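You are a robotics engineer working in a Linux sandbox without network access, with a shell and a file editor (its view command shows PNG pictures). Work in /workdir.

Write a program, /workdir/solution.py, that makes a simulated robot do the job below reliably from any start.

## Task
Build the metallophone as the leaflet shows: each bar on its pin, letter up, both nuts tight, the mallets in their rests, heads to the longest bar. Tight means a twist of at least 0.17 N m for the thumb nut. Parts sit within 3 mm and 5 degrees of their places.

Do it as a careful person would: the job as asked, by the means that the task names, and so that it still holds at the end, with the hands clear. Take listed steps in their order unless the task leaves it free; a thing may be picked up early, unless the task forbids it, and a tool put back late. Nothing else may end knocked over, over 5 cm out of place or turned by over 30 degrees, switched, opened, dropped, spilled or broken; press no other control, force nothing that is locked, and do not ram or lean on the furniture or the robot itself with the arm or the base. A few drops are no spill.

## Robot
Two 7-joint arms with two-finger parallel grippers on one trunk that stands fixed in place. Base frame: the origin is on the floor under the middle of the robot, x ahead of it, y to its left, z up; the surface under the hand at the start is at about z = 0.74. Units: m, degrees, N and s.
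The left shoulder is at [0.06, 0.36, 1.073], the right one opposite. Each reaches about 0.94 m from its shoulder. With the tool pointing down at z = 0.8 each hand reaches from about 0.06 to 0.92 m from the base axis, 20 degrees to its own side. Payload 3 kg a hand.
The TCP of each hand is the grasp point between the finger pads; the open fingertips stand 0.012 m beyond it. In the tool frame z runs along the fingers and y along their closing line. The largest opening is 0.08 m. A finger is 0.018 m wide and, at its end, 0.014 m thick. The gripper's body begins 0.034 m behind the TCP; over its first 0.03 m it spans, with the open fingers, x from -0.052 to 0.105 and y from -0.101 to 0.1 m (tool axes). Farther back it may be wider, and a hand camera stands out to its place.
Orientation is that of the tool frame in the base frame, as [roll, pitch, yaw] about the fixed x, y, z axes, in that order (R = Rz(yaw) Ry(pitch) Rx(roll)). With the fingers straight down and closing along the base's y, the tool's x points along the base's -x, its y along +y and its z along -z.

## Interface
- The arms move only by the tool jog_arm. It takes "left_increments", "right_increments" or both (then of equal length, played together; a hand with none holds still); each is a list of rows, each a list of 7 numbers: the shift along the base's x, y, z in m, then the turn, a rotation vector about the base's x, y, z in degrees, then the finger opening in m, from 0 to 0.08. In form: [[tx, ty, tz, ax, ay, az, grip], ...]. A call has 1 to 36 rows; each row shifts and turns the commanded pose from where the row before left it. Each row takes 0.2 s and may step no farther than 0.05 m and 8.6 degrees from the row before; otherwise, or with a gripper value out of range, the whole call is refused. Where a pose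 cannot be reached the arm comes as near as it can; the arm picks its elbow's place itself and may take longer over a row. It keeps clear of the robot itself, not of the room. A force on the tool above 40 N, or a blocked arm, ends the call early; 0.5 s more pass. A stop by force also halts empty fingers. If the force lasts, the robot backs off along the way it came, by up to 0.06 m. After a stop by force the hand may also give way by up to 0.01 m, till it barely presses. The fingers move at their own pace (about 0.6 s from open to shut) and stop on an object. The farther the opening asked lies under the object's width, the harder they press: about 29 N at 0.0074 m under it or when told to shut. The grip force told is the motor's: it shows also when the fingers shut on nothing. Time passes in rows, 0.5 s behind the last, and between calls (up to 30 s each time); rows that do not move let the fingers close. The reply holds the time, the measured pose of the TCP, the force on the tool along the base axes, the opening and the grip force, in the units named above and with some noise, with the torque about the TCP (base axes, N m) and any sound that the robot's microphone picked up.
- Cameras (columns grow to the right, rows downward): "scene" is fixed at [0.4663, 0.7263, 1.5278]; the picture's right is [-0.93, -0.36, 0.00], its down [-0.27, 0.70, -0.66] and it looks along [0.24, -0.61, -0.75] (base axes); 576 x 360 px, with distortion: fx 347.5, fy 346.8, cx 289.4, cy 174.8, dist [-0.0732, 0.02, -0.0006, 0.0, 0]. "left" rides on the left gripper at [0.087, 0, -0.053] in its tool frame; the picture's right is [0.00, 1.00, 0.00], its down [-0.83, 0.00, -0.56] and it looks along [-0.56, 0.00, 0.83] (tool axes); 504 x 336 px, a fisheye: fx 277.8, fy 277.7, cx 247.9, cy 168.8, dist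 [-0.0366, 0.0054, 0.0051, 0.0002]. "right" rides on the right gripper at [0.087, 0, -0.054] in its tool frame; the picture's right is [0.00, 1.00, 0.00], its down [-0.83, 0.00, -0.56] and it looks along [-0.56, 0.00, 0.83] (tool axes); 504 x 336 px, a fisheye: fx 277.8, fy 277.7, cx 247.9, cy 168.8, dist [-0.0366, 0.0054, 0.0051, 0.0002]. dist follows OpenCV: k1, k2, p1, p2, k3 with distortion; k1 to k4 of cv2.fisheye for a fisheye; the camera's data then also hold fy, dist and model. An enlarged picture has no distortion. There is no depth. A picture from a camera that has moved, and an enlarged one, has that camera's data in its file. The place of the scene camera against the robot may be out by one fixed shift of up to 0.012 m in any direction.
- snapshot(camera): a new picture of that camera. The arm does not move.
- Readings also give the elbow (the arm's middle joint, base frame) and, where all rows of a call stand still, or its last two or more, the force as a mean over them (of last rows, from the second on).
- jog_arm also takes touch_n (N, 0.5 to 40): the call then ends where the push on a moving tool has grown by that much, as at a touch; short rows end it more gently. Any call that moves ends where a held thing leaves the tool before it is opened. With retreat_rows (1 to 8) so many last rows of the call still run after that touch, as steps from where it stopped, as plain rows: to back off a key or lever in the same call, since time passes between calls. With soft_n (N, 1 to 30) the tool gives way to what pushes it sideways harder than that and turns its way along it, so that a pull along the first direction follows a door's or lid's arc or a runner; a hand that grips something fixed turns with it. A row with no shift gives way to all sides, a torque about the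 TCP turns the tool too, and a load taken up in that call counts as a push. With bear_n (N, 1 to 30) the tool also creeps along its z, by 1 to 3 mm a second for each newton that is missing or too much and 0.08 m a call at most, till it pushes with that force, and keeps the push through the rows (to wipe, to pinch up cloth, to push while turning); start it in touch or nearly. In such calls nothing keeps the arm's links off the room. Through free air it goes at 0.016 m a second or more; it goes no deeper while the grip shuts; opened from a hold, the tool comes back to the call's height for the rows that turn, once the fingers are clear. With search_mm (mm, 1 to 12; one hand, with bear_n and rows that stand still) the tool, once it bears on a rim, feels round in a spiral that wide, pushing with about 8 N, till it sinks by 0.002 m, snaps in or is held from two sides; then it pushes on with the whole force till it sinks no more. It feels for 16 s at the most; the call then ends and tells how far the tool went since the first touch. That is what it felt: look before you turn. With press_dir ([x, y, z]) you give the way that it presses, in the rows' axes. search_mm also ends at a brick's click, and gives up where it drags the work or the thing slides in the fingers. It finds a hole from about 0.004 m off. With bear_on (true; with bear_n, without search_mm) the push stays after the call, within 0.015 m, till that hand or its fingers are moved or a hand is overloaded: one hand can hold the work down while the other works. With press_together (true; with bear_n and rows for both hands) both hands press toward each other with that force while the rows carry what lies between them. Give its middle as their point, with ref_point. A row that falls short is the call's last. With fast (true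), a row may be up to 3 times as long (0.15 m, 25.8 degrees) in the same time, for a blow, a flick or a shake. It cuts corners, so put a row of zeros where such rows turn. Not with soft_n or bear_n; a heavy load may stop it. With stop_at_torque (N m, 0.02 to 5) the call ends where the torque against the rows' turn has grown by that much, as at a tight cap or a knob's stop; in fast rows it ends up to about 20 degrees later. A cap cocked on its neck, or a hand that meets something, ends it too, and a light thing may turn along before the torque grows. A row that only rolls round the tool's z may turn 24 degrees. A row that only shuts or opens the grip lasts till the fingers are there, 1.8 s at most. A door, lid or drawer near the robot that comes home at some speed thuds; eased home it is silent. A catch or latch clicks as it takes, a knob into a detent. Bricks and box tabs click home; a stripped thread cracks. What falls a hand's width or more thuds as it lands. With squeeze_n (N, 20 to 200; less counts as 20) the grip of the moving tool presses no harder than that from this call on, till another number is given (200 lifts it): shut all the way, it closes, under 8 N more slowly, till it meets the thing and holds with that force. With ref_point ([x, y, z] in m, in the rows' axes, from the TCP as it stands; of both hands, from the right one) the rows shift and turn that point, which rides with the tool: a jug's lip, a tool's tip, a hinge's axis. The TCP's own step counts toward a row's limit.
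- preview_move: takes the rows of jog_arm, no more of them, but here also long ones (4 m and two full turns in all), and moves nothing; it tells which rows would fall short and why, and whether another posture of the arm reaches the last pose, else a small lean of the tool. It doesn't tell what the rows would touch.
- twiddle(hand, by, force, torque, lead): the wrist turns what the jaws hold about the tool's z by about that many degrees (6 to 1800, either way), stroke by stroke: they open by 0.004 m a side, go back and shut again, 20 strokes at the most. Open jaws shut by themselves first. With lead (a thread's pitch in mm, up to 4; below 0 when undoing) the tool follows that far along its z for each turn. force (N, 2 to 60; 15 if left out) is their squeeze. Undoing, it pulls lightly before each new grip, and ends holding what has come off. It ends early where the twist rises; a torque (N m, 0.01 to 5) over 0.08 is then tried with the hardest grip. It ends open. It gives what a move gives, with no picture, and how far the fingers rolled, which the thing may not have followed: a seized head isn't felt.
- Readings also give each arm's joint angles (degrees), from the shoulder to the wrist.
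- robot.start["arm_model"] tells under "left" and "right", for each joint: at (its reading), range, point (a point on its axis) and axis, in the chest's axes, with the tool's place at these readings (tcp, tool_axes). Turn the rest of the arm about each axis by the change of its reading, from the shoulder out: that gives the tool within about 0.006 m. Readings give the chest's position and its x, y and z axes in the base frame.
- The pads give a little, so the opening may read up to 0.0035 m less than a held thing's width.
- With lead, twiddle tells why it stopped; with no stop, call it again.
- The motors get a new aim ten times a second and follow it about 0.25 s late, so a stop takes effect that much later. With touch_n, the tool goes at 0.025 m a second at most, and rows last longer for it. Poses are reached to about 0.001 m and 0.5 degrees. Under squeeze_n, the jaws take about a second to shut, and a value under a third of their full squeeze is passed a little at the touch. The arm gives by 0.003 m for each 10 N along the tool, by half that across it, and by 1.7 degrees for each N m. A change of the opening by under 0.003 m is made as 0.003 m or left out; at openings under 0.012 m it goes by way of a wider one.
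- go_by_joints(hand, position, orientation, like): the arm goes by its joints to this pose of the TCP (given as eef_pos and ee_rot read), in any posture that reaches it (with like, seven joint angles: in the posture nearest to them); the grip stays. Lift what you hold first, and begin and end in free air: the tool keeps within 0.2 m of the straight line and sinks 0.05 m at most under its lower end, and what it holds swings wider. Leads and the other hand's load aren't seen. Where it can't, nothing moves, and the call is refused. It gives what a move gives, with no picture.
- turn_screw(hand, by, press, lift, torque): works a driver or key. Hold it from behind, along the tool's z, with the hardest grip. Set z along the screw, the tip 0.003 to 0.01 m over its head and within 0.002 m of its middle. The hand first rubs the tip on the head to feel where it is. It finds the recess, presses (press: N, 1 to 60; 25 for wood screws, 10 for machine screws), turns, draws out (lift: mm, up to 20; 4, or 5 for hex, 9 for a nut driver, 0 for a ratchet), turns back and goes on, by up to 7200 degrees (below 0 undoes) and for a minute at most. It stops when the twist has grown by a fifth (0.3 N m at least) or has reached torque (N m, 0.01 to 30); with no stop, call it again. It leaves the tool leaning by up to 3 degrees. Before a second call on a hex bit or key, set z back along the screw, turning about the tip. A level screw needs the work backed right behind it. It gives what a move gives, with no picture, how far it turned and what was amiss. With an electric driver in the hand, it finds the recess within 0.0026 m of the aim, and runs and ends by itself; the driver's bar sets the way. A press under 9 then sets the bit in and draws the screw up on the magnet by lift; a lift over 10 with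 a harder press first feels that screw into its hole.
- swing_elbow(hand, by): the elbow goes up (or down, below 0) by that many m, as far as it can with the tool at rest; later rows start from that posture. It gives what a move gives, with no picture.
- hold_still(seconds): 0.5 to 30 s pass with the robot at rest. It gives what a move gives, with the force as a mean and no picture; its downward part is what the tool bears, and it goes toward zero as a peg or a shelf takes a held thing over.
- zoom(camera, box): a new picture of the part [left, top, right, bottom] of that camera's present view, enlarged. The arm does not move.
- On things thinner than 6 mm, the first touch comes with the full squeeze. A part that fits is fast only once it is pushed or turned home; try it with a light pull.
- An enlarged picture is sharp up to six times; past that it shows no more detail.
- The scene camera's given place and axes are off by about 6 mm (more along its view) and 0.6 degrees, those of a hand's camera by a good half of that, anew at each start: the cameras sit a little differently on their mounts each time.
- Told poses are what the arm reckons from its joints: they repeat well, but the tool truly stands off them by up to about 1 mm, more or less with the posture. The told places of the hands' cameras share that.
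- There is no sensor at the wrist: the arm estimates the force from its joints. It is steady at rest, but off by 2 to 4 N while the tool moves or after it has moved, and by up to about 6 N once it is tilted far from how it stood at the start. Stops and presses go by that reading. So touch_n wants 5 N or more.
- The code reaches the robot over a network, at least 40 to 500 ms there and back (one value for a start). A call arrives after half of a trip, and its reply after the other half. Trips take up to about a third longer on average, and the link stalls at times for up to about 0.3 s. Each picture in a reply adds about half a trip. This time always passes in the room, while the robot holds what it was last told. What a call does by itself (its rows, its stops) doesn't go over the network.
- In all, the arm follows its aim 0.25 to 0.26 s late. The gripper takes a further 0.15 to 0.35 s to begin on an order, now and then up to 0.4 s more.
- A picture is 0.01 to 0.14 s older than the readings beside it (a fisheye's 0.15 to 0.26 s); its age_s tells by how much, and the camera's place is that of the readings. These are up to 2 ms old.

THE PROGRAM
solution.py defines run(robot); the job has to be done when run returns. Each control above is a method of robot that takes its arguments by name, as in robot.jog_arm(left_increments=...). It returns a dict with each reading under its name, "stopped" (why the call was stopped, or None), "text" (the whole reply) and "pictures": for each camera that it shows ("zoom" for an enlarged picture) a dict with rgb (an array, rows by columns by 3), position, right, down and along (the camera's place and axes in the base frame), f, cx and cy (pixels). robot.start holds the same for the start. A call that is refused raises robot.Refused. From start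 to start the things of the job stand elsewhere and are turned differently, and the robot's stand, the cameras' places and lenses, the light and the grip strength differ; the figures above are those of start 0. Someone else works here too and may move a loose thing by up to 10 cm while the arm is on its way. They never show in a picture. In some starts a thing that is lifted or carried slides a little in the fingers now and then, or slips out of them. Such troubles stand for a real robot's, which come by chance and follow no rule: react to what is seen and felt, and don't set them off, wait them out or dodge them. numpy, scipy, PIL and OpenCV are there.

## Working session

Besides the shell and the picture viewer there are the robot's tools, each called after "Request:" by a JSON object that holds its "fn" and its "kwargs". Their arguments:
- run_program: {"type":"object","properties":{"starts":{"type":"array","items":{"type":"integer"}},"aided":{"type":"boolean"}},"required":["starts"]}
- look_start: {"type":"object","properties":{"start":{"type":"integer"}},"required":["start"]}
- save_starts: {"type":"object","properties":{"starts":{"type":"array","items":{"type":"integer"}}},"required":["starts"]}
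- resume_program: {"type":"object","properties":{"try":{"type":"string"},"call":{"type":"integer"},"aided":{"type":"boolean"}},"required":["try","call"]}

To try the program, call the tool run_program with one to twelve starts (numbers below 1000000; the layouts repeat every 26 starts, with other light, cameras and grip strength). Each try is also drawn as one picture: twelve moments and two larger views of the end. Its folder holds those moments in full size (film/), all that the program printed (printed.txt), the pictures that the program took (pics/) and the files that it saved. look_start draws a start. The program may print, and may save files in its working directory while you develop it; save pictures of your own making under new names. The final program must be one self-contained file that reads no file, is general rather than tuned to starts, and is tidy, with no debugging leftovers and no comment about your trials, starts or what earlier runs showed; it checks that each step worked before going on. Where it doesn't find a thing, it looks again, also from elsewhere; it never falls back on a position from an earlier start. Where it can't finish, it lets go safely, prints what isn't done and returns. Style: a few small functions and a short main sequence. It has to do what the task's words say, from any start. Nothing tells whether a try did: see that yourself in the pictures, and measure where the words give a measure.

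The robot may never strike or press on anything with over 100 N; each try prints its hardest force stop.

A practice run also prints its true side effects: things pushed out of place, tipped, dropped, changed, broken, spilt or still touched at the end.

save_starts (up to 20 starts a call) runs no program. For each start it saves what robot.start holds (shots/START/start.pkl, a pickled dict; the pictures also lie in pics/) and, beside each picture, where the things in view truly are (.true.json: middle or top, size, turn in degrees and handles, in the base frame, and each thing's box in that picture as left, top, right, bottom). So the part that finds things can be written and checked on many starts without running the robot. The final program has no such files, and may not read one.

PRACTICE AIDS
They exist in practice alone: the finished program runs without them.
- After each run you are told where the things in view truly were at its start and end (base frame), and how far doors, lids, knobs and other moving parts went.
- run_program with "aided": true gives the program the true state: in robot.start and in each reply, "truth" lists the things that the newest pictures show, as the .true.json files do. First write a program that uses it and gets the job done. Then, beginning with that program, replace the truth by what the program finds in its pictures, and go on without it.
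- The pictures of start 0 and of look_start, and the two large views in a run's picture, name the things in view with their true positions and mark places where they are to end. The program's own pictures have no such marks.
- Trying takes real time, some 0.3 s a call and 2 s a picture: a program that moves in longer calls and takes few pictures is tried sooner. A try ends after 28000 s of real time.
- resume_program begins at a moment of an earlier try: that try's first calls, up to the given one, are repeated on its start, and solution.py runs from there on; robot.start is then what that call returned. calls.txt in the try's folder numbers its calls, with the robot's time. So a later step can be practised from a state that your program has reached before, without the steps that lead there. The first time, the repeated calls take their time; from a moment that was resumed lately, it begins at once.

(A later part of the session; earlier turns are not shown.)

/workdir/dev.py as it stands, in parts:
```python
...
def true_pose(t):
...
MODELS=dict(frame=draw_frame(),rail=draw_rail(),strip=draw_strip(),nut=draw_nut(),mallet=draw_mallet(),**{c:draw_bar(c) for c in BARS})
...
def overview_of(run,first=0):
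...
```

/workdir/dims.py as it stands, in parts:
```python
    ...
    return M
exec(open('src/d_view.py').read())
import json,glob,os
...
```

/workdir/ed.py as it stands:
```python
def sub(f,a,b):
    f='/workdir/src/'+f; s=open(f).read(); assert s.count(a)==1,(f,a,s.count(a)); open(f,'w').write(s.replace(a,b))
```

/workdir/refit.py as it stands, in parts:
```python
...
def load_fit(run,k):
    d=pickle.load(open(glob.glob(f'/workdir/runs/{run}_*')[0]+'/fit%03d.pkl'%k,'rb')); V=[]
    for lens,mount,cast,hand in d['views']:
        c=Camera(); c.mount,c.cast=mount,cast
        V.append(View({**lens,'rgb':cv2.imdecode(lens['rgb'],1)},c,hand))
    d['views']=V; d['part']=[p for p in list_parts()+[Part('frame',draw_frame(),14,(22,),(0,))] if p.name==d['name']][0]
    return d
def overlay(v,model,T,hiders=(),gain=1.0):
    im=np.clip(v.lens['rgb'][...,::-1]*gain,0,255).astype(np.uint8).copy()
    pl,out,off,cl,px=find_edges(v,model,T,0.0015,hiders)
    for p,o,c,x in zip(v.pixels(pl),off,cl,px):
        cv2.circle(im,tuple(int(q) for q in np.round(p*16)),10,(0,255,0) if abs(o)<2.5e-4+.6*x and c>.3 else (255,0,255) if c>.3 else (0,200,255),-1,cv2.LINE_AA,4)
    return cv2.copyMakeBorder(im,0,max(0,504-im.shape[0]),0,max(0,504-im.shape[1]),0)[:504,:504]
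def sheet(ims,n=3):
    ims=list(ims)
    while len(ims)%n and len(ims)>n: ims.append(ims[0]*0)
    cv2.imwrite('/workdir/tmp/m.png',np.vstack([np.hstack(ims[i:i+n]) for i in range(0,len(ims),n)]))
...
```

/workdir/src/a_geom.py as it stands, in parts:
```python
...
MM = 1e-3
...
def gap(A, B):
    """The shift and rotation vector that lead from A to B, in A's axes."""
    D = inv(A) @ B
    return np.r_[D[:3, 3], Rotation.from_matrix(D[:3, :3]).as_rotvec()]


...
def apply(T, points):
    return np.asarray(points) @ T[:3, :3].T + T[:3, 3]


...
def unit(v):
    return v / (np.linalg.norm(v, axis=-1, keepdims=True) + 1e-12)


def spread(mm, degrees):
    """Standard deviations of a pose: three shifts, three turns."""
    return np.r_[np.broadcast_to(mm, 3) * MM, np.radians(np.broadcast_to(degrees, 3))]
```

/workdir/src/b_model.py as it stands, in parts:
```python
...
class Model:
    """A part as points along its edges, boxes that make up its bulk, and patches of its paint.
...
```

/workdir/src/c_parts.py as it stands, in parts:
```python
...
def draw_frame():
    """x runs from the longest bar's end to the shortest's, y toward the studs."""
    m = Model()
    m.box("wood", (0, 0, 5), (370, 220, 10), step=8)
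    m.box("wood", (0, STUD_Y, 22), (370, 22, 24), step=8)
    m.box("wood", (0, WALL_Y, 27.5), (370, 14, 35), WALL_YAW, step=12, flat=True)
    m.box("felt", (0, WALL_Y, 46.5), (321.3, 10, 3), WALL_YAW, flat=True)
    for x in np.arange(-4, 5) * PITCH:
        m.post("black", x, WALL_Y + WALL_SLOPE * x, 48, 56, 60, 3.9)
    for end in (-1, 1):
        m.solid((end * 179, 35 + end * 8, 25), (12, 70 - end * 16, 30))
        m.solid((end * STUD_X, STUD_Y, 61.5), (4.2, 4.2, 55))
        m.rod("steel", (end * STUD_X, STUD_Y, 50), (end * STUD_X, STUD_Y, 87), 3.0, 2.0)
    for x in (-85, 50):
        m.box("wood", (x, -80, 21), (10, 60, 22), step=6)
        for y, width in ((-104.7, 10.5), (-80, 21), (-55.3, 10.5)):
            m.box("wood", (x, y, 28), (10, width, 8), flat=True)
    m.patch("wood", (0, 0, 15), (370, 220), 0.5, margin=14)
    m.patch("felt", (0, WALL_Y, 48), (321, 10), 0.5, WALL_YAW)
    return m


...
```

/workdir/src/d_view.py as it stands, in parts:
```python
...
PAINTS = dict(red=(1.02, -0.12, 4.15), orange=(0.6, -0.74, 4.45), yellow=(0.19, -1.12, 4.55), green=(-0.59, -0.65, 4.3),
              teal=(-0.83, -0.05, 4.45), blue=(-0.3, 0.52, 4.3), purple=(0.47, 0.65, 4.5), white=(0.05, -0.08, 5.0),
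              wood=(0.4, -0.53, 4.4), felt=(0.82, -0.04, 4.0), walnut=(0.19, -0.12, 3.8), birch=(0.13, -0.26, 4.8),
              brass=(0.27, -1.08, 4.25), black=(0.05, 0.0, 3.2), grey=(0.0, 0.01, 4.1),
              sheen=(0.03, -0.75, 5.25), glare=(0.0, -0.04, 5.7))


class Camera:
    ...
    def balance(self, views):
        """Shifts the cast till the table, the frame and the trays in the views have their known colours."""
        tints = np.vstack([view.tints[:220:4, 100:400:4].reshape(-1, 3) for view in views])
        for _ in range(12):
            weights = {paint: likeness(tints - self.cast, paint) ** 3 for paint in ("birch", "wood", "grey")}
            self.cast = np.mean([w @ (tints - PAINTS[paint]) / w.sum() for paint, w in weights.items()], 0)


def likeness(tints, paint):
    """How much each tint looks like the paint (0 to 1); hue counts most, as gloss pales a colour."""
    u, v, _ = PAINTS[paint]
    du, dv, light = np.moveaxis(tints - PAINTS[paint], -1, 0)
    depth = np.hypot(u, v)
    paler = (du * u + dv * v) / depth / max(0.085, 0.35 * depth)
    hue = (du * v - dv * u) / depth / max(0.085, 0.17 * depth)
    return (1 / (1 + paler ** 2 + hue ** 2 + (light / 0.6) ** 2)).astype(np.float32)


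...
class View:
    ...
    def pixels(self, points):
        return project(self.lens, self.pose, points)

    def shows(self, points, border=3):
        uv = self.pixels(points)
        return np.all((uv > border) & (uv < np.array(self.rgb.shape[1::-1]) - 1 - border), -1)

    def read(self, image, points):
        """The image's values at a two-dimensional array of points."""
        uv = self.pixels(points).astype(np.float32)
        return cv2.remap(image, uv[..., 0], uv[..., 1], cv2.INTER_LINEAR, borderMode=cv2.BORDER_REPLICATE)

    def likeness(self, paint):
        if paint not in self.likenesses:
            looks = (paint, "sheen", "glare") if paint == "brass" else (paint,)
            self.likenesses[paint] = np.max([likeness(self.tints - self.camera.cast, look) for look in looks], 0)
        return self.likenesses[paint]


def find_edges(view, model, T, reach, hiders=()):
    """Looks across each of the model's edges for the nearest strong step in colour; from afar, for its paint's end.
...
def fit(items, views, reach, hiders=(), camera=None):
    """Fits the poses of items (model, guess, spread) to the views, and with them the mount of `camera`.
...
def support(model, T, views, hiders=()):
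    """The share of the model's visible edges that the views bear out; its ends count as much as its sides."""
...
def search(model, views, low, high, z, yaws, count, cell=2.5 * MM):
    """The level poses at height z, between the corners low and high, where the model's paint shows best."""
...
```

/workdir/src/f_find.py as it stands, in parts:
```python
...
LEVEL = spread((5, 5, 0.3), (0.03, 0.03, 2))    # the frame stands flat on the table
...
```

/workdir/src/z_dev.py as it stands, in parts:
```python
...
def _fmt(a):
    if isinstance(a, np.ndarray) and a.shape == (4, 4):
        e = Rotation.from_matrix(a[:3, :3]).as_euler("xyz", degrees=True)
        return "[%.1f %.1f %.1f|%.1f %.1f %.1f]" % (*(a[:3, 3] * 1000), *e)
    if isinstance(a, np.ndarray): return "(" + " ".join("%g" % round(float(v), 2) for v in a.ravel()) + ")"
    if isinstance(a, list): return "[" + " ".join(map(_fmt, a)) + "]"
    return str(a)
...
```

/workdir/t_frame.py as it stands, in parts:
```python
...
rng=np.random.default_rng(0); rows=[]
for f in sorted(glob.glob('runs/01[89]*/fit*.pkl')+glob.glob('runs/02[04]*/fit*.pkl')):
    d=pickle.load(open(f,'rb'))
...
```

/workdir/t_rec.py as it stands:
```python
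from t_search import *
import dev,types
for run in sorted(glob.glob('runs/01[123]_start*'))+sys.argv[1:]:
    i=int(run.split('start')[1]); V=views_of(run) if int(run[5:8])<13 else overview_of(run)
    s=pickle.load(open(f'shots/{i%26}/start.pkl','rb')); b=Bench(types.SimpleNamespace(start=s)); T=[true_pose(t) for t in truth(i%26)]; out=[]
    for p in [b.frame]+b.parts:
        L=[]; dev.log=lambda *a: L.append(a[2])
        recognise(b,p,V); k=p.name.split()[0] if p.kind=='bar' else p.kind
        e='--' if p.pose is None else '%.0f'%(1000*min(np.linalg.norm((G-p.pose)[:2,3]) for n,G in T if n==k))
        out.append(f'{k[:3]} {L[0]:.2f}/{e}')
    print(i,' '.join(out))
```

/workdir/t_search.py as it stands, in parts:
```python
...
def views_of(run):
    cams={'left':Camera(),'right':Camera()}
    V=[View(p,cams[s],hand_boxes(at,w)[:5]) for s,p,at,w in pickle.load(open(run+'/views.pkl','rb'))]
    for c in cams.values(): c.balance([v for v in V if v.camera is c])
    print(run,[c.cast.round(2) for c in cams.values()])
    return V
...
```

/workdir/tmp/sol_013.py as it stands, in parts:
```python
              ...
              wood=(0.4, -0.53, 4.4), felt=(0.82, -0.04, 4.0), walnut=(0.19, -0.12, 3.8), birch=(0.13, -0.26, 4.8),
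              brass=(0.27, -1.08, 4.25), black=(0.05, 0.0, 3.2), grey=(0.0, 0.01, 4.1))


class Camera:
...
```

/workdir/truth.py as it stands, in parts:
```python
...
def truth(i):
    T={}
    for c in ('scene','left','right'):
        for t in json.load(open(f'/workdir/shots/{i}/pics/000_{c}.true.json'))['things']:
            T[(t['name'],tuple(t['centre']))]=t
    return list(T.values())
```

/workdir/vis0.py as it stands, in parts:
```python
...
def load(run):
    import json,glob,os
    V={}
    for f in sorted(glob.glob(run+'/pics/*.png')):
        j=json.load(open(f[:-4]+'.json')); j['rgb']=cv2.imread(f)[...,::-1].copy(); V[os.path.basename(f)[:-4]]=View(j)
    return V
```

```bash
cd /workdir && cat > t_edges.py <<'EOF'
from refit import *
import collections
groups=[]; _add=Model.add
def add(s,paint,place,tangent,radius=0.0,face=(0,0,0),beyond=(0,0,0)):
    _add(s,paint,place,tangent,radius,face,beyond); pl=np.atleast_2d(place)
    if not hasattr(s,'g'): s.g=[]; s.names=[]
    s.g+= [len(s.names)]*len(pl); s.names.append(f"{paint} {pl[0].round(0)}..{pl[-1].round(0)} f{np.round(np.atleast_2d(face)[0],0)} b{np.round(np.atleast_2d(beyond)[0],0)}")
Model.add=add; M=draw_frame(); G=np.array(M.g); S=collections.defaultdict(list)
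for f in sorted(glob.glob('runs/01[89]*/fit*.pkl')+glob.glob('runs/02[04]*/fit*.pkl')):
    d=pickle.load(open(f,'rb'))
    if d['name']!='frame': continue
    d=load_fit(f.split('/')[1][:3],int(f[-7:-4])); t=[t for t in d['truth'] if 'frame' in t['name']]
    if not t: continue
    F=true_pose(t[0])[1]; T=fit([(M,d['T'],LEVEL)],d['views'],2,d['hiders'])[0]
    if np.linalg.norm((T-F)[:3,3])>.0014: continue
    P=apply(T,M.rows[:,:3])
    for v in d['views']:
        pl,out,off,cl,px=find_edges(v,M,T,0.0015,d['hiders'])
        if not len(pl): continue
        # identify rows: nearest model row with the same outward side
        sight=unit(P-v.eye); O=unit(np.cross(sight,M.rows[:,3:6]@T[:3,:3].T)); Q=P+O*M.rows[:,6:7]
        idx=(np.linalg.norm(pl[:,None]-Q[None],axis=2)+1e-4*np.linalg.norm(out[:,None]-O[None],axis=2)+(np.sum(M.rows[:,7:10]@T[:3,:3].T*sight,1)>0)[None]).argmin(1)
        for i,o,c,x in zip(idx,off,cl,px): S[G[i]].append((o*1000,c,abs(o)<2.5e-4+.6*x,x*1000))
for g,r in sorted(S.items()):
    r=np.array(r); 
    if len(r)>150: print(f"{M.names[g]:90s} n{len(r):5d} clear {np.mean(np.clip(3*r[:,1]-.5,0,1)):.2f} borne {np.mean(r[:,2]*np.clip(3*r[:,1]-.5,0,1)):.2f} off {np.median(r[r[:,1]>.3,0]) if (r[:,1]>.3).any() else 0:.2f}".replace('  ',' '))
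EOF
python3 t_edges.py | sed 's/\. / /g; s/\.\]/]/g; s/-0\b/0/g; s/  */ /g'
```

```text
wood [-185 -106 10]..[-185 106 10] f[-1 0 0] b[0 0 1] n 219 clear 0.83 borne 0.70 off 0.08
wood [-185 106 0]..[-185 -106 0] f[-1 0 0] b[0 0 -1] n 223 clear 0.91 borne 0.20 off -1.09
wood [-181 110 10]..[181 110 10] f[0 1 0] b[0 0 1] n 1193 clear 1.00 borne 0.83 off 0.17
wood [181 110 0]..[-181 110 0] f[0 1 0] b[0 0 -1] n 1248 clear 0.99 borne 0.81 off 0.18
wood [ 185 -106 10]..[185 106 10] f[0 0 1] b[1 0 0] n 435 clear 0.99 borne 0.92 off 0.04
wood [-185 106 10]..[-185 -106 10] f[0 0 1] b[-1 0 0] n 399 clear 0.89 borne 0.72 off 0.21
wood [181 110 10]..[-181 110 10] f[0 0 1] b[0 1 0] n 1891 clear 0.99 borne 0.87 off 0.11
wood [-181 -110 10]..[ 181 -110 10] f[0 0 1] b[0 -1 0] n 1317 clear 0.99 borne 0.70 off 0.31
wood [-181 83 34]..[181 83 34] f[0 1 0] b[0 0 1] n 863 clear 0.99 borne 0.73 off 0.09
wood [181 83 10]..[-181 83 10] f[0 1 0] b[0 0 -1] n 958 clear 0.94 borne 0.56 off 0.41
wood [181 83 34]..[-181 83 34] f[0 0 1] b[0 1 0] n 985 clear 0.98 borne 0.71 off 0.10
wood [-181 61 34]..[181 61 34] f[0 0 1] b[0 -1 0] n 176 clear 0.94 borne 0.74 off 0.09
wood [178 24 45]..[-179 -8 45] f[0 0 1] b[0 0 -1] n 799 clear 0.97 borne 0.77 off 0.19
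wood [-178 -22 45]..[179 11 45] f[0 0 1] b[0 0 -1] n 360 clear 0.97 borne 0.75 off 0.24
felt [158 21 48]..[-158 -8 48] f[0 0 1] b[0 0 -1] n 2006 clear 0.96 borne 0.76 off 0.11
felt [-158 -18 48]..[158 11 48] f[0 0 1] b[0 0 -1] n 1405 clear 0.98 borne 0.71 off 0.41
black [-114 -9 49]..[-114 -9 55] f[0 0 0] b[0 0 0] n 152 clear 0.91 borne 0.75 off 0.12
black [-76 -6 49]..[-76 -6 55] f[0 0 0] b[0 0 0] n 177 clear 0.97 borne 0.84 off 0.03
black [-76 -6 55]..[-76 -6 49] f[0 0 0] b[0 0 0] n 176 clear 0.95 borne 0.71 off 0.26
black [-72 -5 48]..[-72 -7 48] f[1 0 0] b[0 0 -1] n 196 clear 0.95 borne 0.71 off 0.21
black [-38 -2 49]..[-38 -2 55] f[0 0 0] b[0 0 0] n 217 clear 0.93 borne 0.80 off 0.03
black [-38 -2 55]..[-38 -2 49] f[0 0 0] b[0 0 0] n 189 clear 0.95 borne 0.79 off 0.29
black [-34 -1 48]..[-34 -3 48] f[1 0 0] b[0 0 -1] n 232 clear 0.95 borne 0.72 off 0.28
black [ 0 1 49]..[ 0 1 55] f[0 0 0] b[0 0 0] n 228 clear 0.96 borne 0.90 off 0.11
black [ 0 1 55]..[ 0 1 49] f[0 0 0] b[0 0 0] n 217 clear 0.98 borne 0.84 off 0.28
black [ 4 2 48]..[ 4 0 48] f[1 0 0] b[0 0 -1] n 254 clear 0.98 borne 0.71 off 0.36
black [38 5 49]..[38 5 55] f[0 0 0] b[0 0 0] n 186 clear 0.98 borne 0.94 off 0.09
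black [38 5 55]..[38 5 49] f[0 0 0] b[0 0 0] n 175 clear 1.00 borne 0.85 off 0.33
black [42 6 48]..[42 4 48] f[1 0 0] b[0 0 -1] n 217 clear 0.99 borne 0.68 off 0.37
black [80 9 48]..[80 7 48] f[1 0 0] b[0 0 -1] n 195 clear 0.98 borne 0.68 off 0.40
black [118 13 48]..[118 11 48] f[1 0 0] b[0 0 -1] n 211 clear 1.00 borne 0.60 off 0.48
black [156 16 48]..[156 14 48] f[1 0 0] b[0 0 -1] n 158 clear 0.99 borne 0.66 off 0.44
steel [-170 72 51]..[-170 72 86] f[0 0 0] b[0 0 0] n 167 clear 0.99 borne 0.85 off 0.06
steel [-170 72 86]..[-170 72 51] f[0 0 0] b[0 0 0] n 173 clear 0.99 borne 0.74 off 0.06
wood [-80 -53 32]..[ -80 -107 32] f[1 0 0] b[0 0 1] n 227 clear 0.86 borne 0.59 off 0.23
wood [ -80 -107 10]..[-80 -53 10] f[1 0 0] b[0 0 -1] n 192 clear 0.87 borne 0.59 off 0.32
wood [ -80 -107 32]..[-80 -53 32] f[0 0 1] b[1 0 0] n 375 clear 0.77 borne 0.52 off 0.09
wood [-90 -53 32]..[ -90 -107 32] f[0 0 1] b[-1 0 0] n 325 clear 0.72 borne 0.47 off 0.01
wood [-80 -88 32]..[-80 -72 32] f[0 0 1] b[0 0 -1] n 202 clear 0.83 borne 0.67 off 0.10
wood [-90 -72 32]..[-90 -88 32] f[0 0 1] b[0 0 -1] n 172 clear 0.89 borne 0.63 off 0.01
wood [-81 -70 32]..[-89 -70 32] f[0 0 1] b[0 0 -1] n 157 clear 0.98 borne 0.60 off 0.26
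wood [ 45 -107 32]..[ 45 -53 32] f[-1 0 0] b[0 0 1] n 242 clear 0.87 borne 0.56 off 0.34
wood [ 45 -53 10]..[ 45 -107 10] f[-1 0 0] b[0 0 -1] n 270 clear 0.85 borne 0.56 off 0.29
wood [ 55 -107 32]..[ 55 -53 32] f[0 0 1] b[1 0 0] n 376 clear 0.60 borne 0.38 off 0.06
wood [ 45 -53 32]..[ 45 -107 32] f[0 0 1] b[-1 0 0] n 385 clear 0.81 borne 0.54 off 0.16
wood [ 54 -50 32]..[ 46 -50 32] f[0 0 1] b[0 1 0] n 170 clear 0.97 borne 0.18 off -1.01
wood [ 46 -110 32]..[ 54 -110 32] f[0 0 1] b[0 -1 0] n 154 clear 0.45 borne 0.09 off 0.61
wood [ 55 -109 32]..[ 55 -101 32] f[0 0 1] b[0 0 -1] n 155 clear 0.81 borne 0.51 off 0.03
wood [ 45 -101 32]..[ 45 -109 32] f[0 0 1] b[0 0 -1] n 159 clear 0.91 borne 0.48 off 0.36
wood [ 54 -99 32]..[ 46 -99 32] f[0 0 1] b[0 0 -1] n 154 clear 0.95 borne 0.55 off 0.39
wood [ 46 -110 32]..[ 54 -110 32] f[0 0 1] b[0 0 -1] n 154 clear 0.44 borne 0.09 off 0.55
wood [ 55 -88 32]..[ 55 -72 32] f[0 0 1] b[0 0 -1] n 189 clear 0.75 borne 0.58 off 0.05
wood [ 45 -72 32]..[ 45 -88 32] f[0 0 1] b[0 0 -1] n 186 clear 0.91 borne 0.72 off 0.19
wood [ 54 -70 32]..[ 46 -70 32] f[0 0 1] b[0 0 -1] n 155 clear 0.99 borne 0.51 off 0.65
wood [ 46 -90 32]..[ 54 -90 32] f[0 0 1] b[0 0 -1] n 157 clear 0.62 borne 0.22 off 0.40
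wood [ 55 -59 32]..[ 55 -51 32] f[0 0 1] b[0 0 -1] n 165 clear 0.53 borne 0.34 off 0.04
wood [ 45 -51 32]..[ 45 -59 32] f[0 0 1] b[0 0 -1] n 170 clear 0.89 borne 0.75 off 0.05
wood [ 54 -50 32]..[ 46 -50 32] f[0 0 1] b[0 0 -1] n 170 clear 0.96 borne 0.21 off 0.97
wood [ 46 -61 32]..[ 54 -61 32] f[0 0 1] b[0 0 -1] n 177 clear 0.65 borne 0.26 off 0.40
```

```bash
cd /workdir && cat > tmp/e.py <<'EOF'
from ed import sub
sub('c_parts.py','''(10, 60, 22), step=6)
        for y, width in ((-104.7, 10.5), (-80, 21), (-55.3, 10.5)):''','''(10, 62, 22), step=6)
        for y, width in ((-105.2, 11.6), (-80, 21.4), (-54.8, 11.6)):''')
EOF
PYTHONPATH=. python3 tmp/e.py; cat > tmp/v.py <<'EOF'
from refit import *
ims=[]
for run,k in (('024',136),('024',180),('024',162)):
    d=load_fit(run,k); F=true_pose([t for t in d['truth'] if 'frame' in t['name']][0])[1]
    T=fit([(d['part'].model,F,LEVEL)],d['views'],1.4,d['hiders'])[0]; print(dev._fmt(T),dev._fmt(F),[support(d['part'].model,T,[v],d['hiders']) for v in d['views']])
    ims+=[overlay(v,d['part'].model,T,d['hiders'],1.3) for v in d['views'][-2:]]
sheet(ims)
EOF
PYTHONPATH=. python3 tmp/v.py
```

```text
Traceback (most recent call last):
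  File "/workdir/tmp/v.py", line 1, in <module>
    from refit import *
  File "/workdir/refit.py", line 1, in <module>
    from dev import *
  File "/workdir/dev.py", line 2, in <module>
    exec(''.join(open(f).read() for f in sorted(glob.glob('/workdir/src/[a-z]_*.py'))))
    ~~~~^^^^^^^^^^^^^^^^^^^^^^^^^^^^^^^^^^^^^^^^^^^^^^^^^^^^^^^^^^^^^^^^^^^^^^^^^^^^^^^
  File "<string>", line 9, in <module>
ModuleNotFoundError: No module named 'cv2'
```

View /workdir/tmp/m.png

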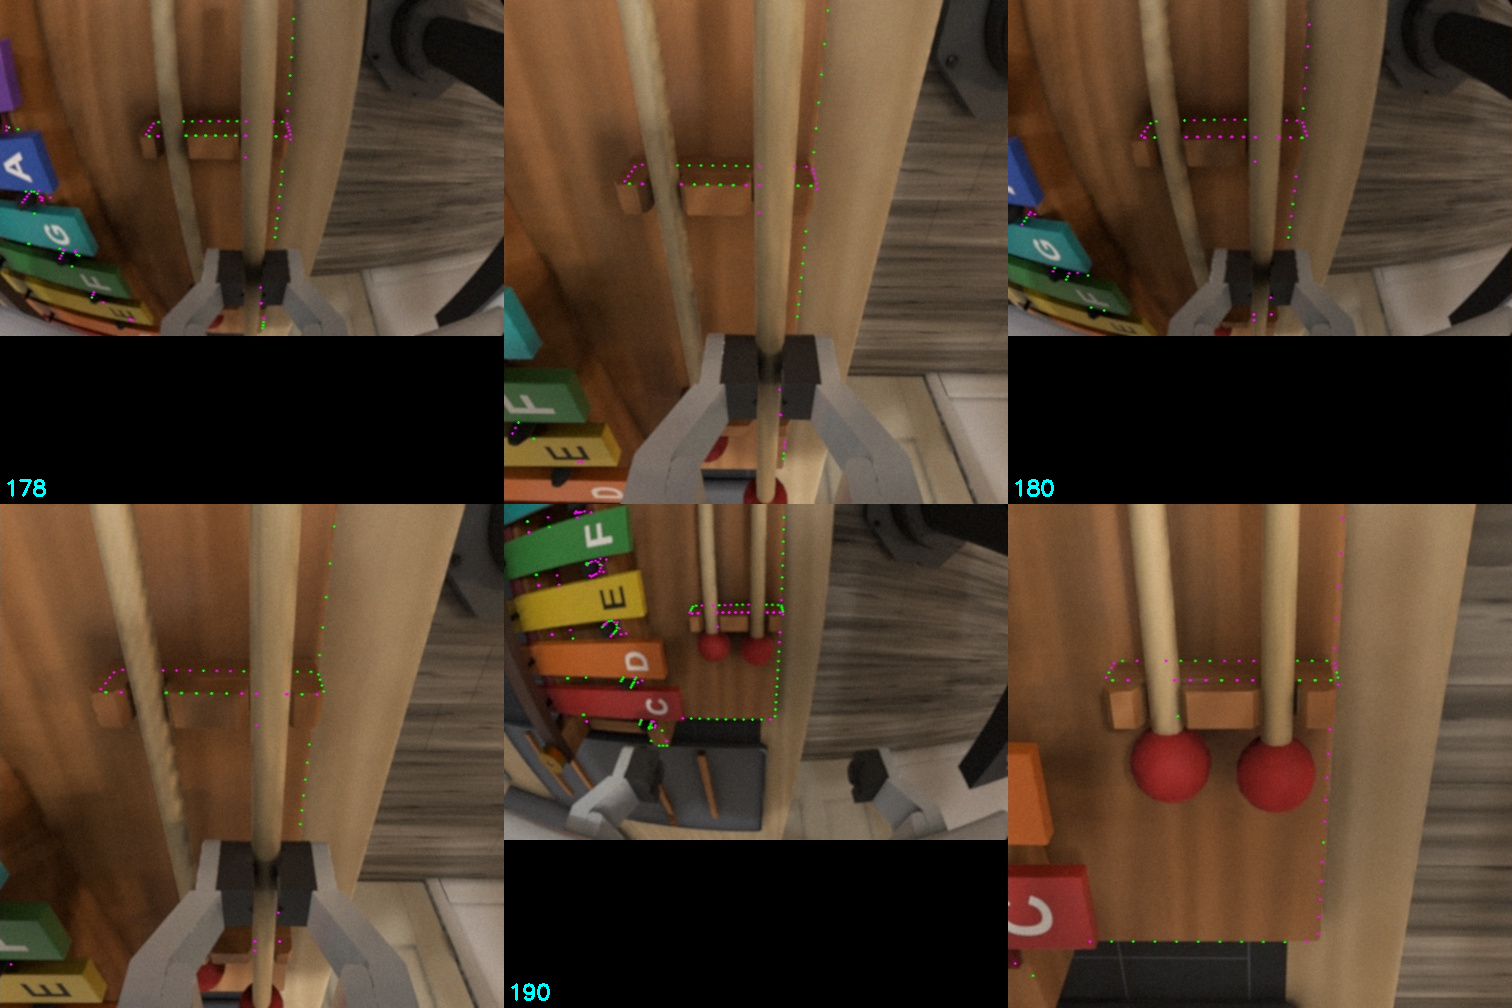

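```bash
cd /workdir && python3 - < tmp/v.py
```

```text
[680.3 76.1 739.3|0.0 -0.0 -89.9] [680.0 77.0 739.5|0.0 0.0 -90.0] [np.float64(0.4636101049563629), np.float64(0.4825503563754254)]
[680.2 76.7 739.5|0.0 0.0 -90.0] [680.0 76.0 739.5|0.0 0.0 -90.0] [np.float64(0.2524675141621873), np.float64(0.4372180320054765)]
[680.6 76.3 739.5|-0.0 -0.0 -90.2] [680.0 76.0 739.5|0.0 0.0 -90.0] [np.float64(0.4211596518108975), np.float64(0.5653424302608749)]
```

View /workdir/tmp/m.png

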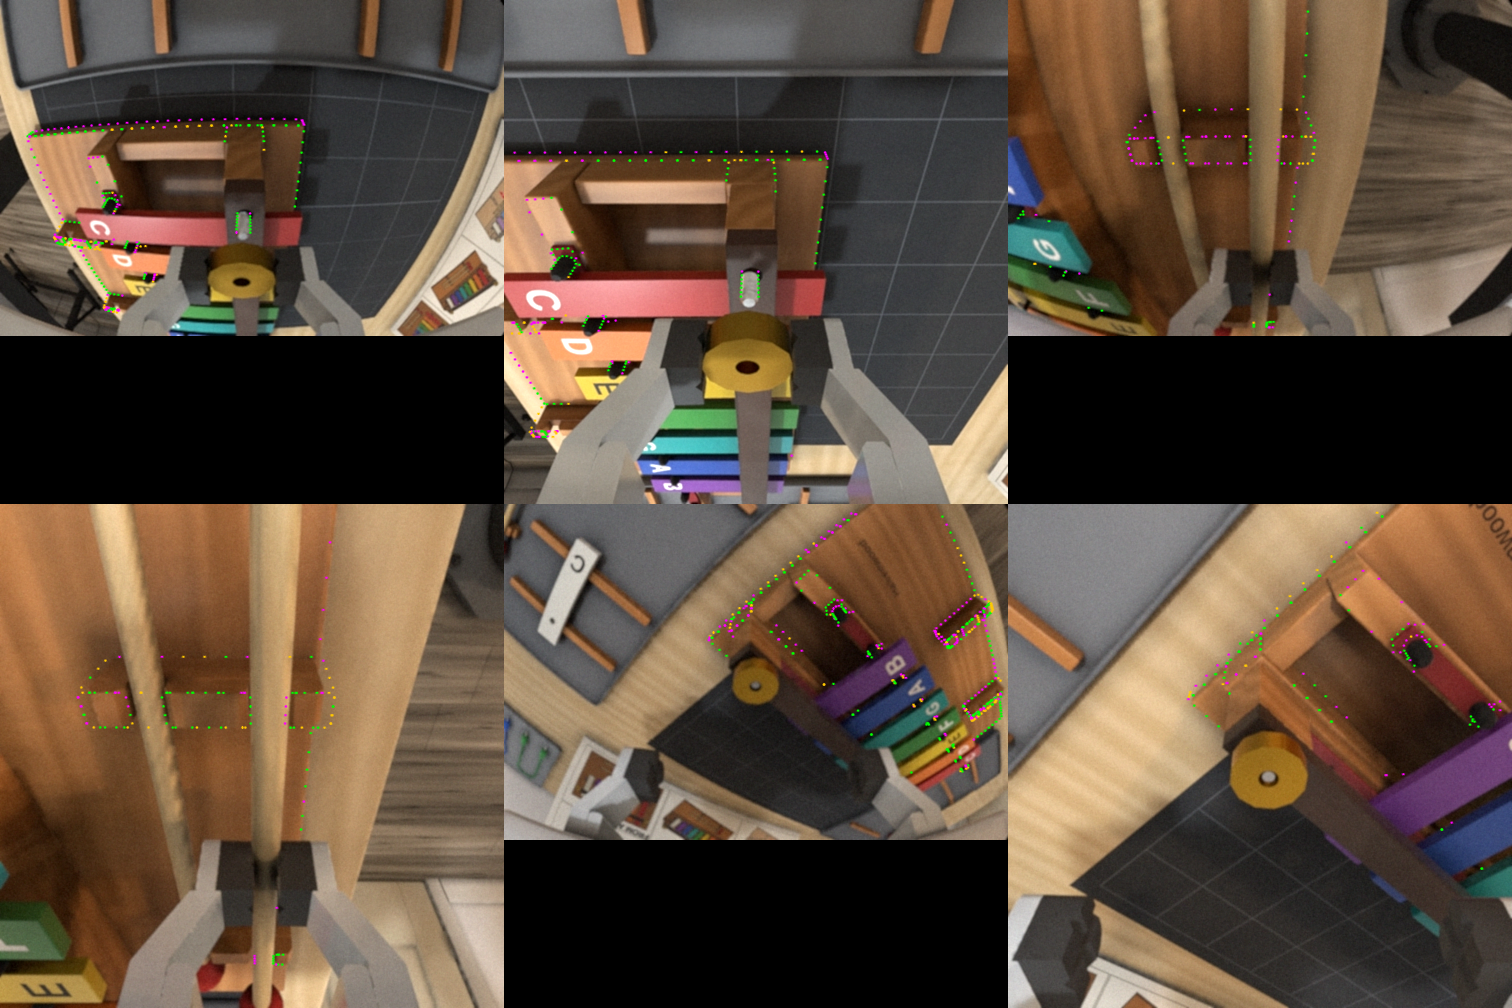

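```bash
cd /workdir && cat t_search.py | head -30; python3 t_rec.py
```

```text
from dev import *
import time
def views_of(run):
    cams={'left':Camera(),'right':Camera()}
    V=[View(p,cams[s],hand_boxes(at,w)[:5]) for s,p,at,w in pickle.load(open(run+'/views.pkl','rb'))]
    for c in cams.values(): c.balance([v for v in V if v.camera is c])
    print(run,[c.cast.round(2) for c in cams.values()])
    return V
if __name__=='__main__':
  res={}; feats={}
  for run in sorted(glob.glob('runs/01[12]_start*')):
    i=int(run.split('start')[1]); V=views_of(run); T=[true_pose(t) for t in truth(i)]
    for n,m in MODELS.items():
        yaws={'nut':[0],'mallet':np.arange(0,360,2.),'frame':np.arange(0,180,1.5),'rail':np.arange(0,180,1.5),'strip':np.arange(0,180,1.5)}.get(n,np.arange(0,180,4.))
        z={'frame':.74,'mallet':.757,'nut':.745}.get(n,.752)
        F=search(m,V,(0.52,-0.62),(0.98,0.75),z,yaws,5)
        D=[min(np.linalg.norm((P-Q)[:2,3]) for k,Q in T if k==n) for sc,P in F]
        k=2 if n in('nut','mallet') else 1
        s=' '.join(f'{sc:.2f}/{d*1000:.0f}' for (sc,P),d in list(zip(F,D))[:k]); far=[sc for (sc,P),d in zip(F,D) if d>.15]
        res.setdefault(n,[]).append(s+(f' ({max(far):.2f})' if far else ''))
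        for sc,P in F[:k]:
            v=max(V,key=lambda v:unit(v.eye-P[:3,3])[2])
            for paint,_,_,sides in m.patches:
                pts=apply(P,np.vstack([sides[0][0],sides[1][0]])); feats.setdefault(paint if n!='mallet' else 'm'+paint,[]).append(np.median(v.read(v.tints,pts[None])[0],0)-v.camera.cast)
  for n in res: print(f'{n:7s}',' | '.join(res[n]))
  for p,a in feats.items(): print(p,np.median(a,0).round(2),np.std(a,0).round(2))
runs/011_start13 [array([ 0.01, -0.04,  0.33]), array([-0.05,  0.  ,  0.39])]
13 fra 1.06/3 rai 0.77/3 red 1.14/0 ora 1.24/3 yel 1.28/3 gre 1.25/4 tea 1.28/3 blu 1.03/4 pur 1.28/3 whi 1.28/1 str 0.72/83 nut 1.25/4 nut 1.14/6 mal 1.31/3 mal 1.28/4
runs/012_start0 [array([ 0.01, -0.05, -0.06]), array([-0.01, -0.01,  0.12])]
0 fra 0.91/3 rai 1.08/4 red 1.19/5 ora 1.26/3 yel 1.05/0 gre 1.14/3 tea 1.25/4 blu 1.25/5 pur 1.06/4 whi 1.03/2 str 1.11/4 nut 1.15/3 nut 1.05/5 mal 1.32/3 mal 1.30/4
runs/012_start16 [array([ 0.03, -0.01,  0.14]), array([-0.03,  0.04,  0.15])]
16 fra 1.14/2 rai 0.96/2 red 1.21/4 ora 1.39/2 yel 1.05/8 gre 1.30/1 tea 1.28/7 blu 1.27/0 pur 1.20/4 whi 1.02/3 str 0.55/552 nut 1.12/3 nut 1.05/2 mal 1.21/13 mal 1.17/1
runs/012_start17 [array([-0.02,  0.04,  0.  ]), array([-0.07,  0.12,  0.17])]
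17 fra 1.19/5 rai 1.02/5 red 1.14/2 ora 1.36/6 yel 1.28/6 gre 1.10/6 tea 1.28/6 blu 1.19/6 pur 1.34/5 whi 0.82/6 str 0.58/133 nut 1.14/5 nut 0.74/8 mal 1.30/4 mal 0.65/--
runs/012_start23 [array([-0.06,  0.09,  0.34]), array([-0.08,  0.11,  0.39])]
23 fra 0.97/2 rai 0.87/3 red 1.13/6 ora 1.06/4 yel 1.18/9 gre 1.10/3 tea 1.04/9 blu 1.08/5 pur 1.20/3 whi 1.06/4 str 0.91/5 nut 1.27/4 nut 1.12/2 mal 1.30/5 mal 1.28/4
runs/012_start5 [array([-0.01, -0.06, -0.13]), array([-0.02, -0.04,  0.12])]
5 fra 1.06/7 rai 0.91/5 red 1.26/4 ora 1.06/6 yel 0.99/4 gre 1.07/1 tea 1.38/5 blu 1.18/1 pur 1.07/6 whi 1.07/4 str 0.78/1 nut 1.23/6 nut 0.68/5 mal 1.33/5 mal 1.26/3
19 fra 1.09/4 rai 1.00/3 red 1.18/4 ora 1.14/2 yel 1.28/6 gre 1.18/2 tea 1.16/3 blu 1.27/3 pur 1.25/5 whi 1.15/5 str 0.77/15 nut 1.20/4 nut 1.10/4 mal 1.31/2 mal 1.28/3
```

```bash
cd /workdir && cat > tmp/v.py <<'EOF'
from t_search import *
rows=[]
for run in sorted(glob.glob('runs/01[123]_start*')):
    i=int(run.split('start')[1]); V=views_of(run) if int(run[5:8])<13 else overview_of(run)
    S=[T for n,T in map(true_pose,truth(i)) if n=='strip'][0]
    v=max(V,key=lambda v: v.shows(S[:3,3],30)+unit(v.eye-S[:3,3])[2])
    g=apply(S,np.dstack([*np.meshgrid(np.arange(-240,240,.75),np.arange(70,-70,-.75)),np.full((187,640),10.)])*MM)
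    im=np.clip(v.read(v.rgb,g)*1.4,0,255).astype(np.uint8)[...,::-1]
    lk=(v.read(v.likeness('walnut'),g)*255).astype(np.uint8)
    rows.append(np.hstack([im,cv2.cvtColor(lk,cv2.COLOR_GRAY2BGR)]))
    t=v.read(v.tints,g)-v.camera.cast
    print(i,[t[88:98,a:a+30].mean((0,1)).round(2) for a in (90,300,520)],'beside',t[112:118,150:500].reshape(-1,3).mean(0).round(2))
cv2.imwrite('tmp/m.png',np.vstack(rows))
EOF
python3 - < tmp/v.py | grep -v runs/
```

```text
13 [array([ 0.12, -0.09,  3.96]), array([ 0.23, -0.16,  3.83]), array([ 0.29, -0.21,  3.82])] beside [ 0.01 -0.01  4.14]
0 [array([ 0.16, -0.12,  3.96]), array([ 0.25, -0.18,  3.6 ]), array([ 0.28, -0.23,  3.76])] beside [ 0.04 -0.05  3.7 ]
16 [array([ 0.14, -0.1 ,  3.89]), array([ 0.25, -0.18,  3.79]), array([ 0.24, -0.2 ,  3.95])] beside [ 0.02 -0.02  4.1 ]
17 [array([ 0.2 , -0.17,  3.85]), array([ 0.31, -0.24,  3.83]), array([ 0.32, -0.26,  3.92])] beside [ 0.07 -0.08  4.14]
23 [array([ 0.13, -0.1 ,  3.89]), array([ 0.21, -0.16,  3.68]), array([ 0.24, -0.18,  4.02])] beside [ 0.09 -0.08  3.89]
5 [array([ 0.17, -0.13,  3.7 ]), array([ 0.29, -0.21,  3.52]), array([ 0.3 , -0.25,  3.69])] beside [ 0.09 -0.08  3.54]
19 [array([ 0.16, -0.1 ,  3.68]), array([ 0.26, -0.19,  3.45]), array([ 0.28, -0.23,  3.65])] beside [ 0.06 -0.05  3.63]
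```

View /workdir/tmp/m.png

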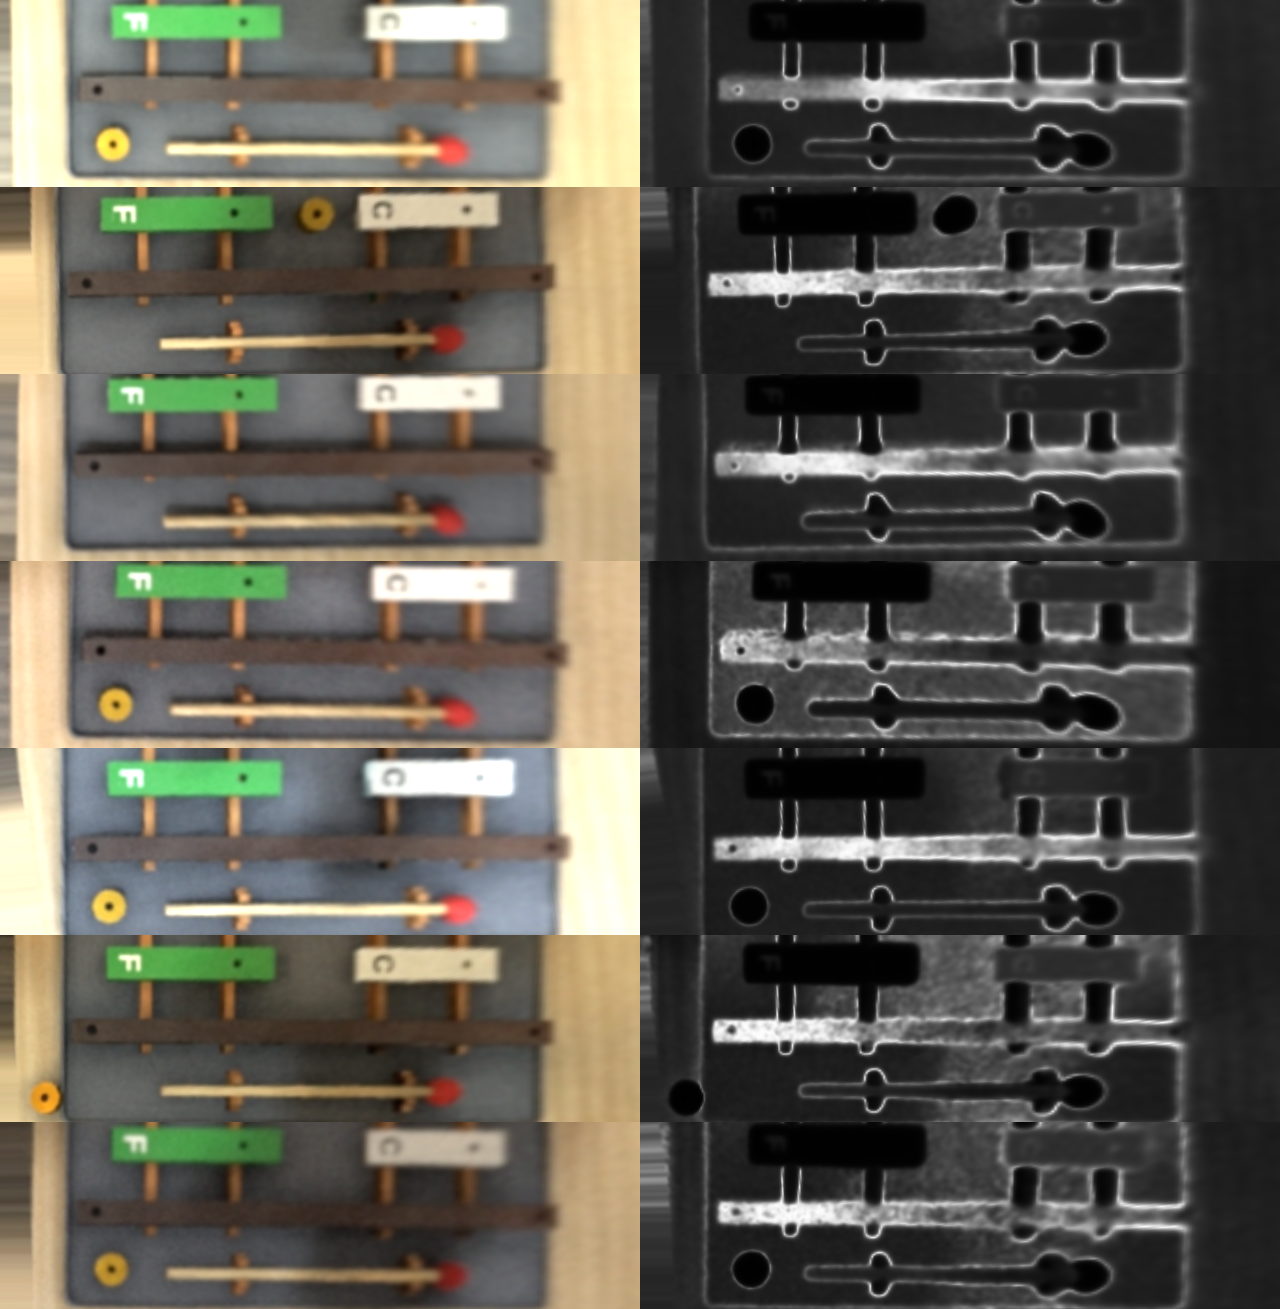

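```bash
cd /workdir && cat > tmp/e.py <<'EOF'
from ed import sub
sub('d_view.py','''walnut=(0.19, -0.12, 3.8), birch''','''walnut=(0.29, -0.22, 3.75), birch''')
sub('d_view.py','''black=(0.05, 0.0, 3.2), grey=(0.0, 0.01, 4.1),
              sheen=(0.03, -0.75, 5.25), glare=(0.0, -0.04, 5.7))
''','''black=(0.05, 0.0, 3.2), grey=(0.0, 0.01, 4.1))
GLOSS = dict(brass=[(0.03, -0.75, 5.25), (0.0, -0.04, 5.7)], walnut=[(0.19, -0.13, 3.85)])    # where they mirror the light
''')
sub('d_view.py','''likeness(tints - self.cast, paint) ** 3''','''likeness(tints - self.cast, PAINTS[paint]) ** 3''')
sub('d_view.py','''    u, v, _ = PAINTS[paint]
    du, dv, light = np.moveaxis(tints - PAINTS[paint], -1, 0)''','''    u, v, _ = paint
    du, dv, light = np.moveaxis(tints - paint, -1, 0)''')
sub('d_view.py','''            looks = (paint, "sheen", "glare") if paint == "brass" else (paint,)
''','''            looks = [PAINTS[paint]] + GLOSS.get(paint, [])
''')
EOF
python3 - < tmp/e.py; python3 t_rec.py | grep -v runs/ | cut -d' ' -f1,22-40
```

```text
13 str 0.99/5 nut 1.25/4 nut 1.14/6 mal 1.31/3 mal 1.28/4
0 str 1.21/4 nut 1.15/3 nut 1.05/5 mal 1.32/3 mal 1.30/4
16 str 0.85/2 nut 1.12/3 nut 1.05/2 mal 1.21/13 mal 1.17/1
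17 str 0.96/7 nut 1.14/5 nut 0.74/8 mal 1.30/4 mal 0.65/--
23 str 1.11/5 nut 1.27/4 nut 1.12/2 mal 1.30/5 mal 1.28/4
5 str 0.94/2 nut 1.23/6 nut 0.68/5 mal 1.33/5 mal 1.26/3
19 str 0.81/15 nut 1.20/4 nut 1.10/4 mal 1.31/2 mal 1.28/3
```

```bash
cd /workdir && cat > tmp/v.py <<'EOF'
from t_search import *
from refit import overlay, sheet
rows=[]
for run,i,kind in (('runs/012_start17',17,'mallet'),('runs/012_start17',17,'nut'),('runs/012_start5',5,'nut')):
    V=views_of(run); m=MODELS[kind]
    F=search(m,V,(0.52,-0.65),(1.0,0.78),.756 if kind=='mallet' else .745,np.arange(0,360,1.5) if kind=='mallet' else [0],5)
    for n,S in map(true_pose,truth(i)):
        if n!=kind: continue
        v=max(V,key=lambda v: v.shows(S[:3,3],30)+unit(v.eye-S[:3,3])[2])
        sc,P=min(F,key=lambda f:np.linalg.norm((f[1]-S)[:2,3])); T=fit([(m,P,spread((10,10,5),(2,2,5)))],[v],9)[0]
        print(i,kind,round(sc,2),dev._fmt(P) if 0 else (gap(S,P)/spread(1,1)).round(1),(gap(S,T)/spread(1,1)).round(1),round(support(m,T,[v]),2), (v.read(v.tints,apply(S,np.array([[[104,0,8],[0,0,3]] if kind=='mallet' else [[7,0,13],[-7,0,13]]])*MM))-v.camera.cast).round(2).tolist())
        c=v.pixels(S[:3,3]).astype(int); im=cv2.copyMakeBorder(v.lens['rgb'][...,::-1],100,100,100,100,0)
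        rows.append(cv2.resize(im[c[1]:c[1]+200,c[0]:c[0]+200],(504,504),interpolation=cv2.INTER_CUBIC))
sheet(rows)
EOF
python3 - < tmp/v.py | grep -v runs/
```

```text
17 mallet 0.52 [ 0.  -4.  -2.   0.   0.   1.5] [-2.9 -3.  -2.4 -0.   0.1  0.3] 0.9 [[[0.77, -0.04, 4.1], [0.13, -0.25, 4.15]]]
17 mallet 0.52 [ -8.  803.   -2.    0.    0.    1.5] [ -8.  803.   -2.    0.    0.    1.5] 0.0 [[[1.18, -0.18, 4.15], [0.19, -0.35, 4.81]]]
17 nut 0.74 [-3.  -3.5  0.5  0.   0.   0. ] [-3.1 -4.1 -0.9 -0.1  0.2 -0. ] 0.74 [[[0.24, -0.68, 4.18], [0.31, -1.13, 4.11]]]
17 nut 0.55 [6.5 2.5 0.5 0.  0.  0. ] [ 8.  -0.9  0.9 -0.   0.   0. ] 0.34 [[[0.31, -1.17, 4.16], [0.25, -0.64, 4.32]]]
5 nut 0.7 [-2.5 -4.  -0.5  0.   0.   0. ] [-2.7 -5.5 -0.9  0.2 -0.2  0. ] 0.83 [[[0.24, -0.76, 4.18], [0.27, -1.19, 4.13]]]
5 nut 0.36 [-4.5  2.5  2.5  0.   0.   0. ] [-5.2 -0.9  3.   0.  -0.  -0. ] 0.32 [[[0.28, -0.69, 4.32], [0.37, -1.08, 4.29]]]
```

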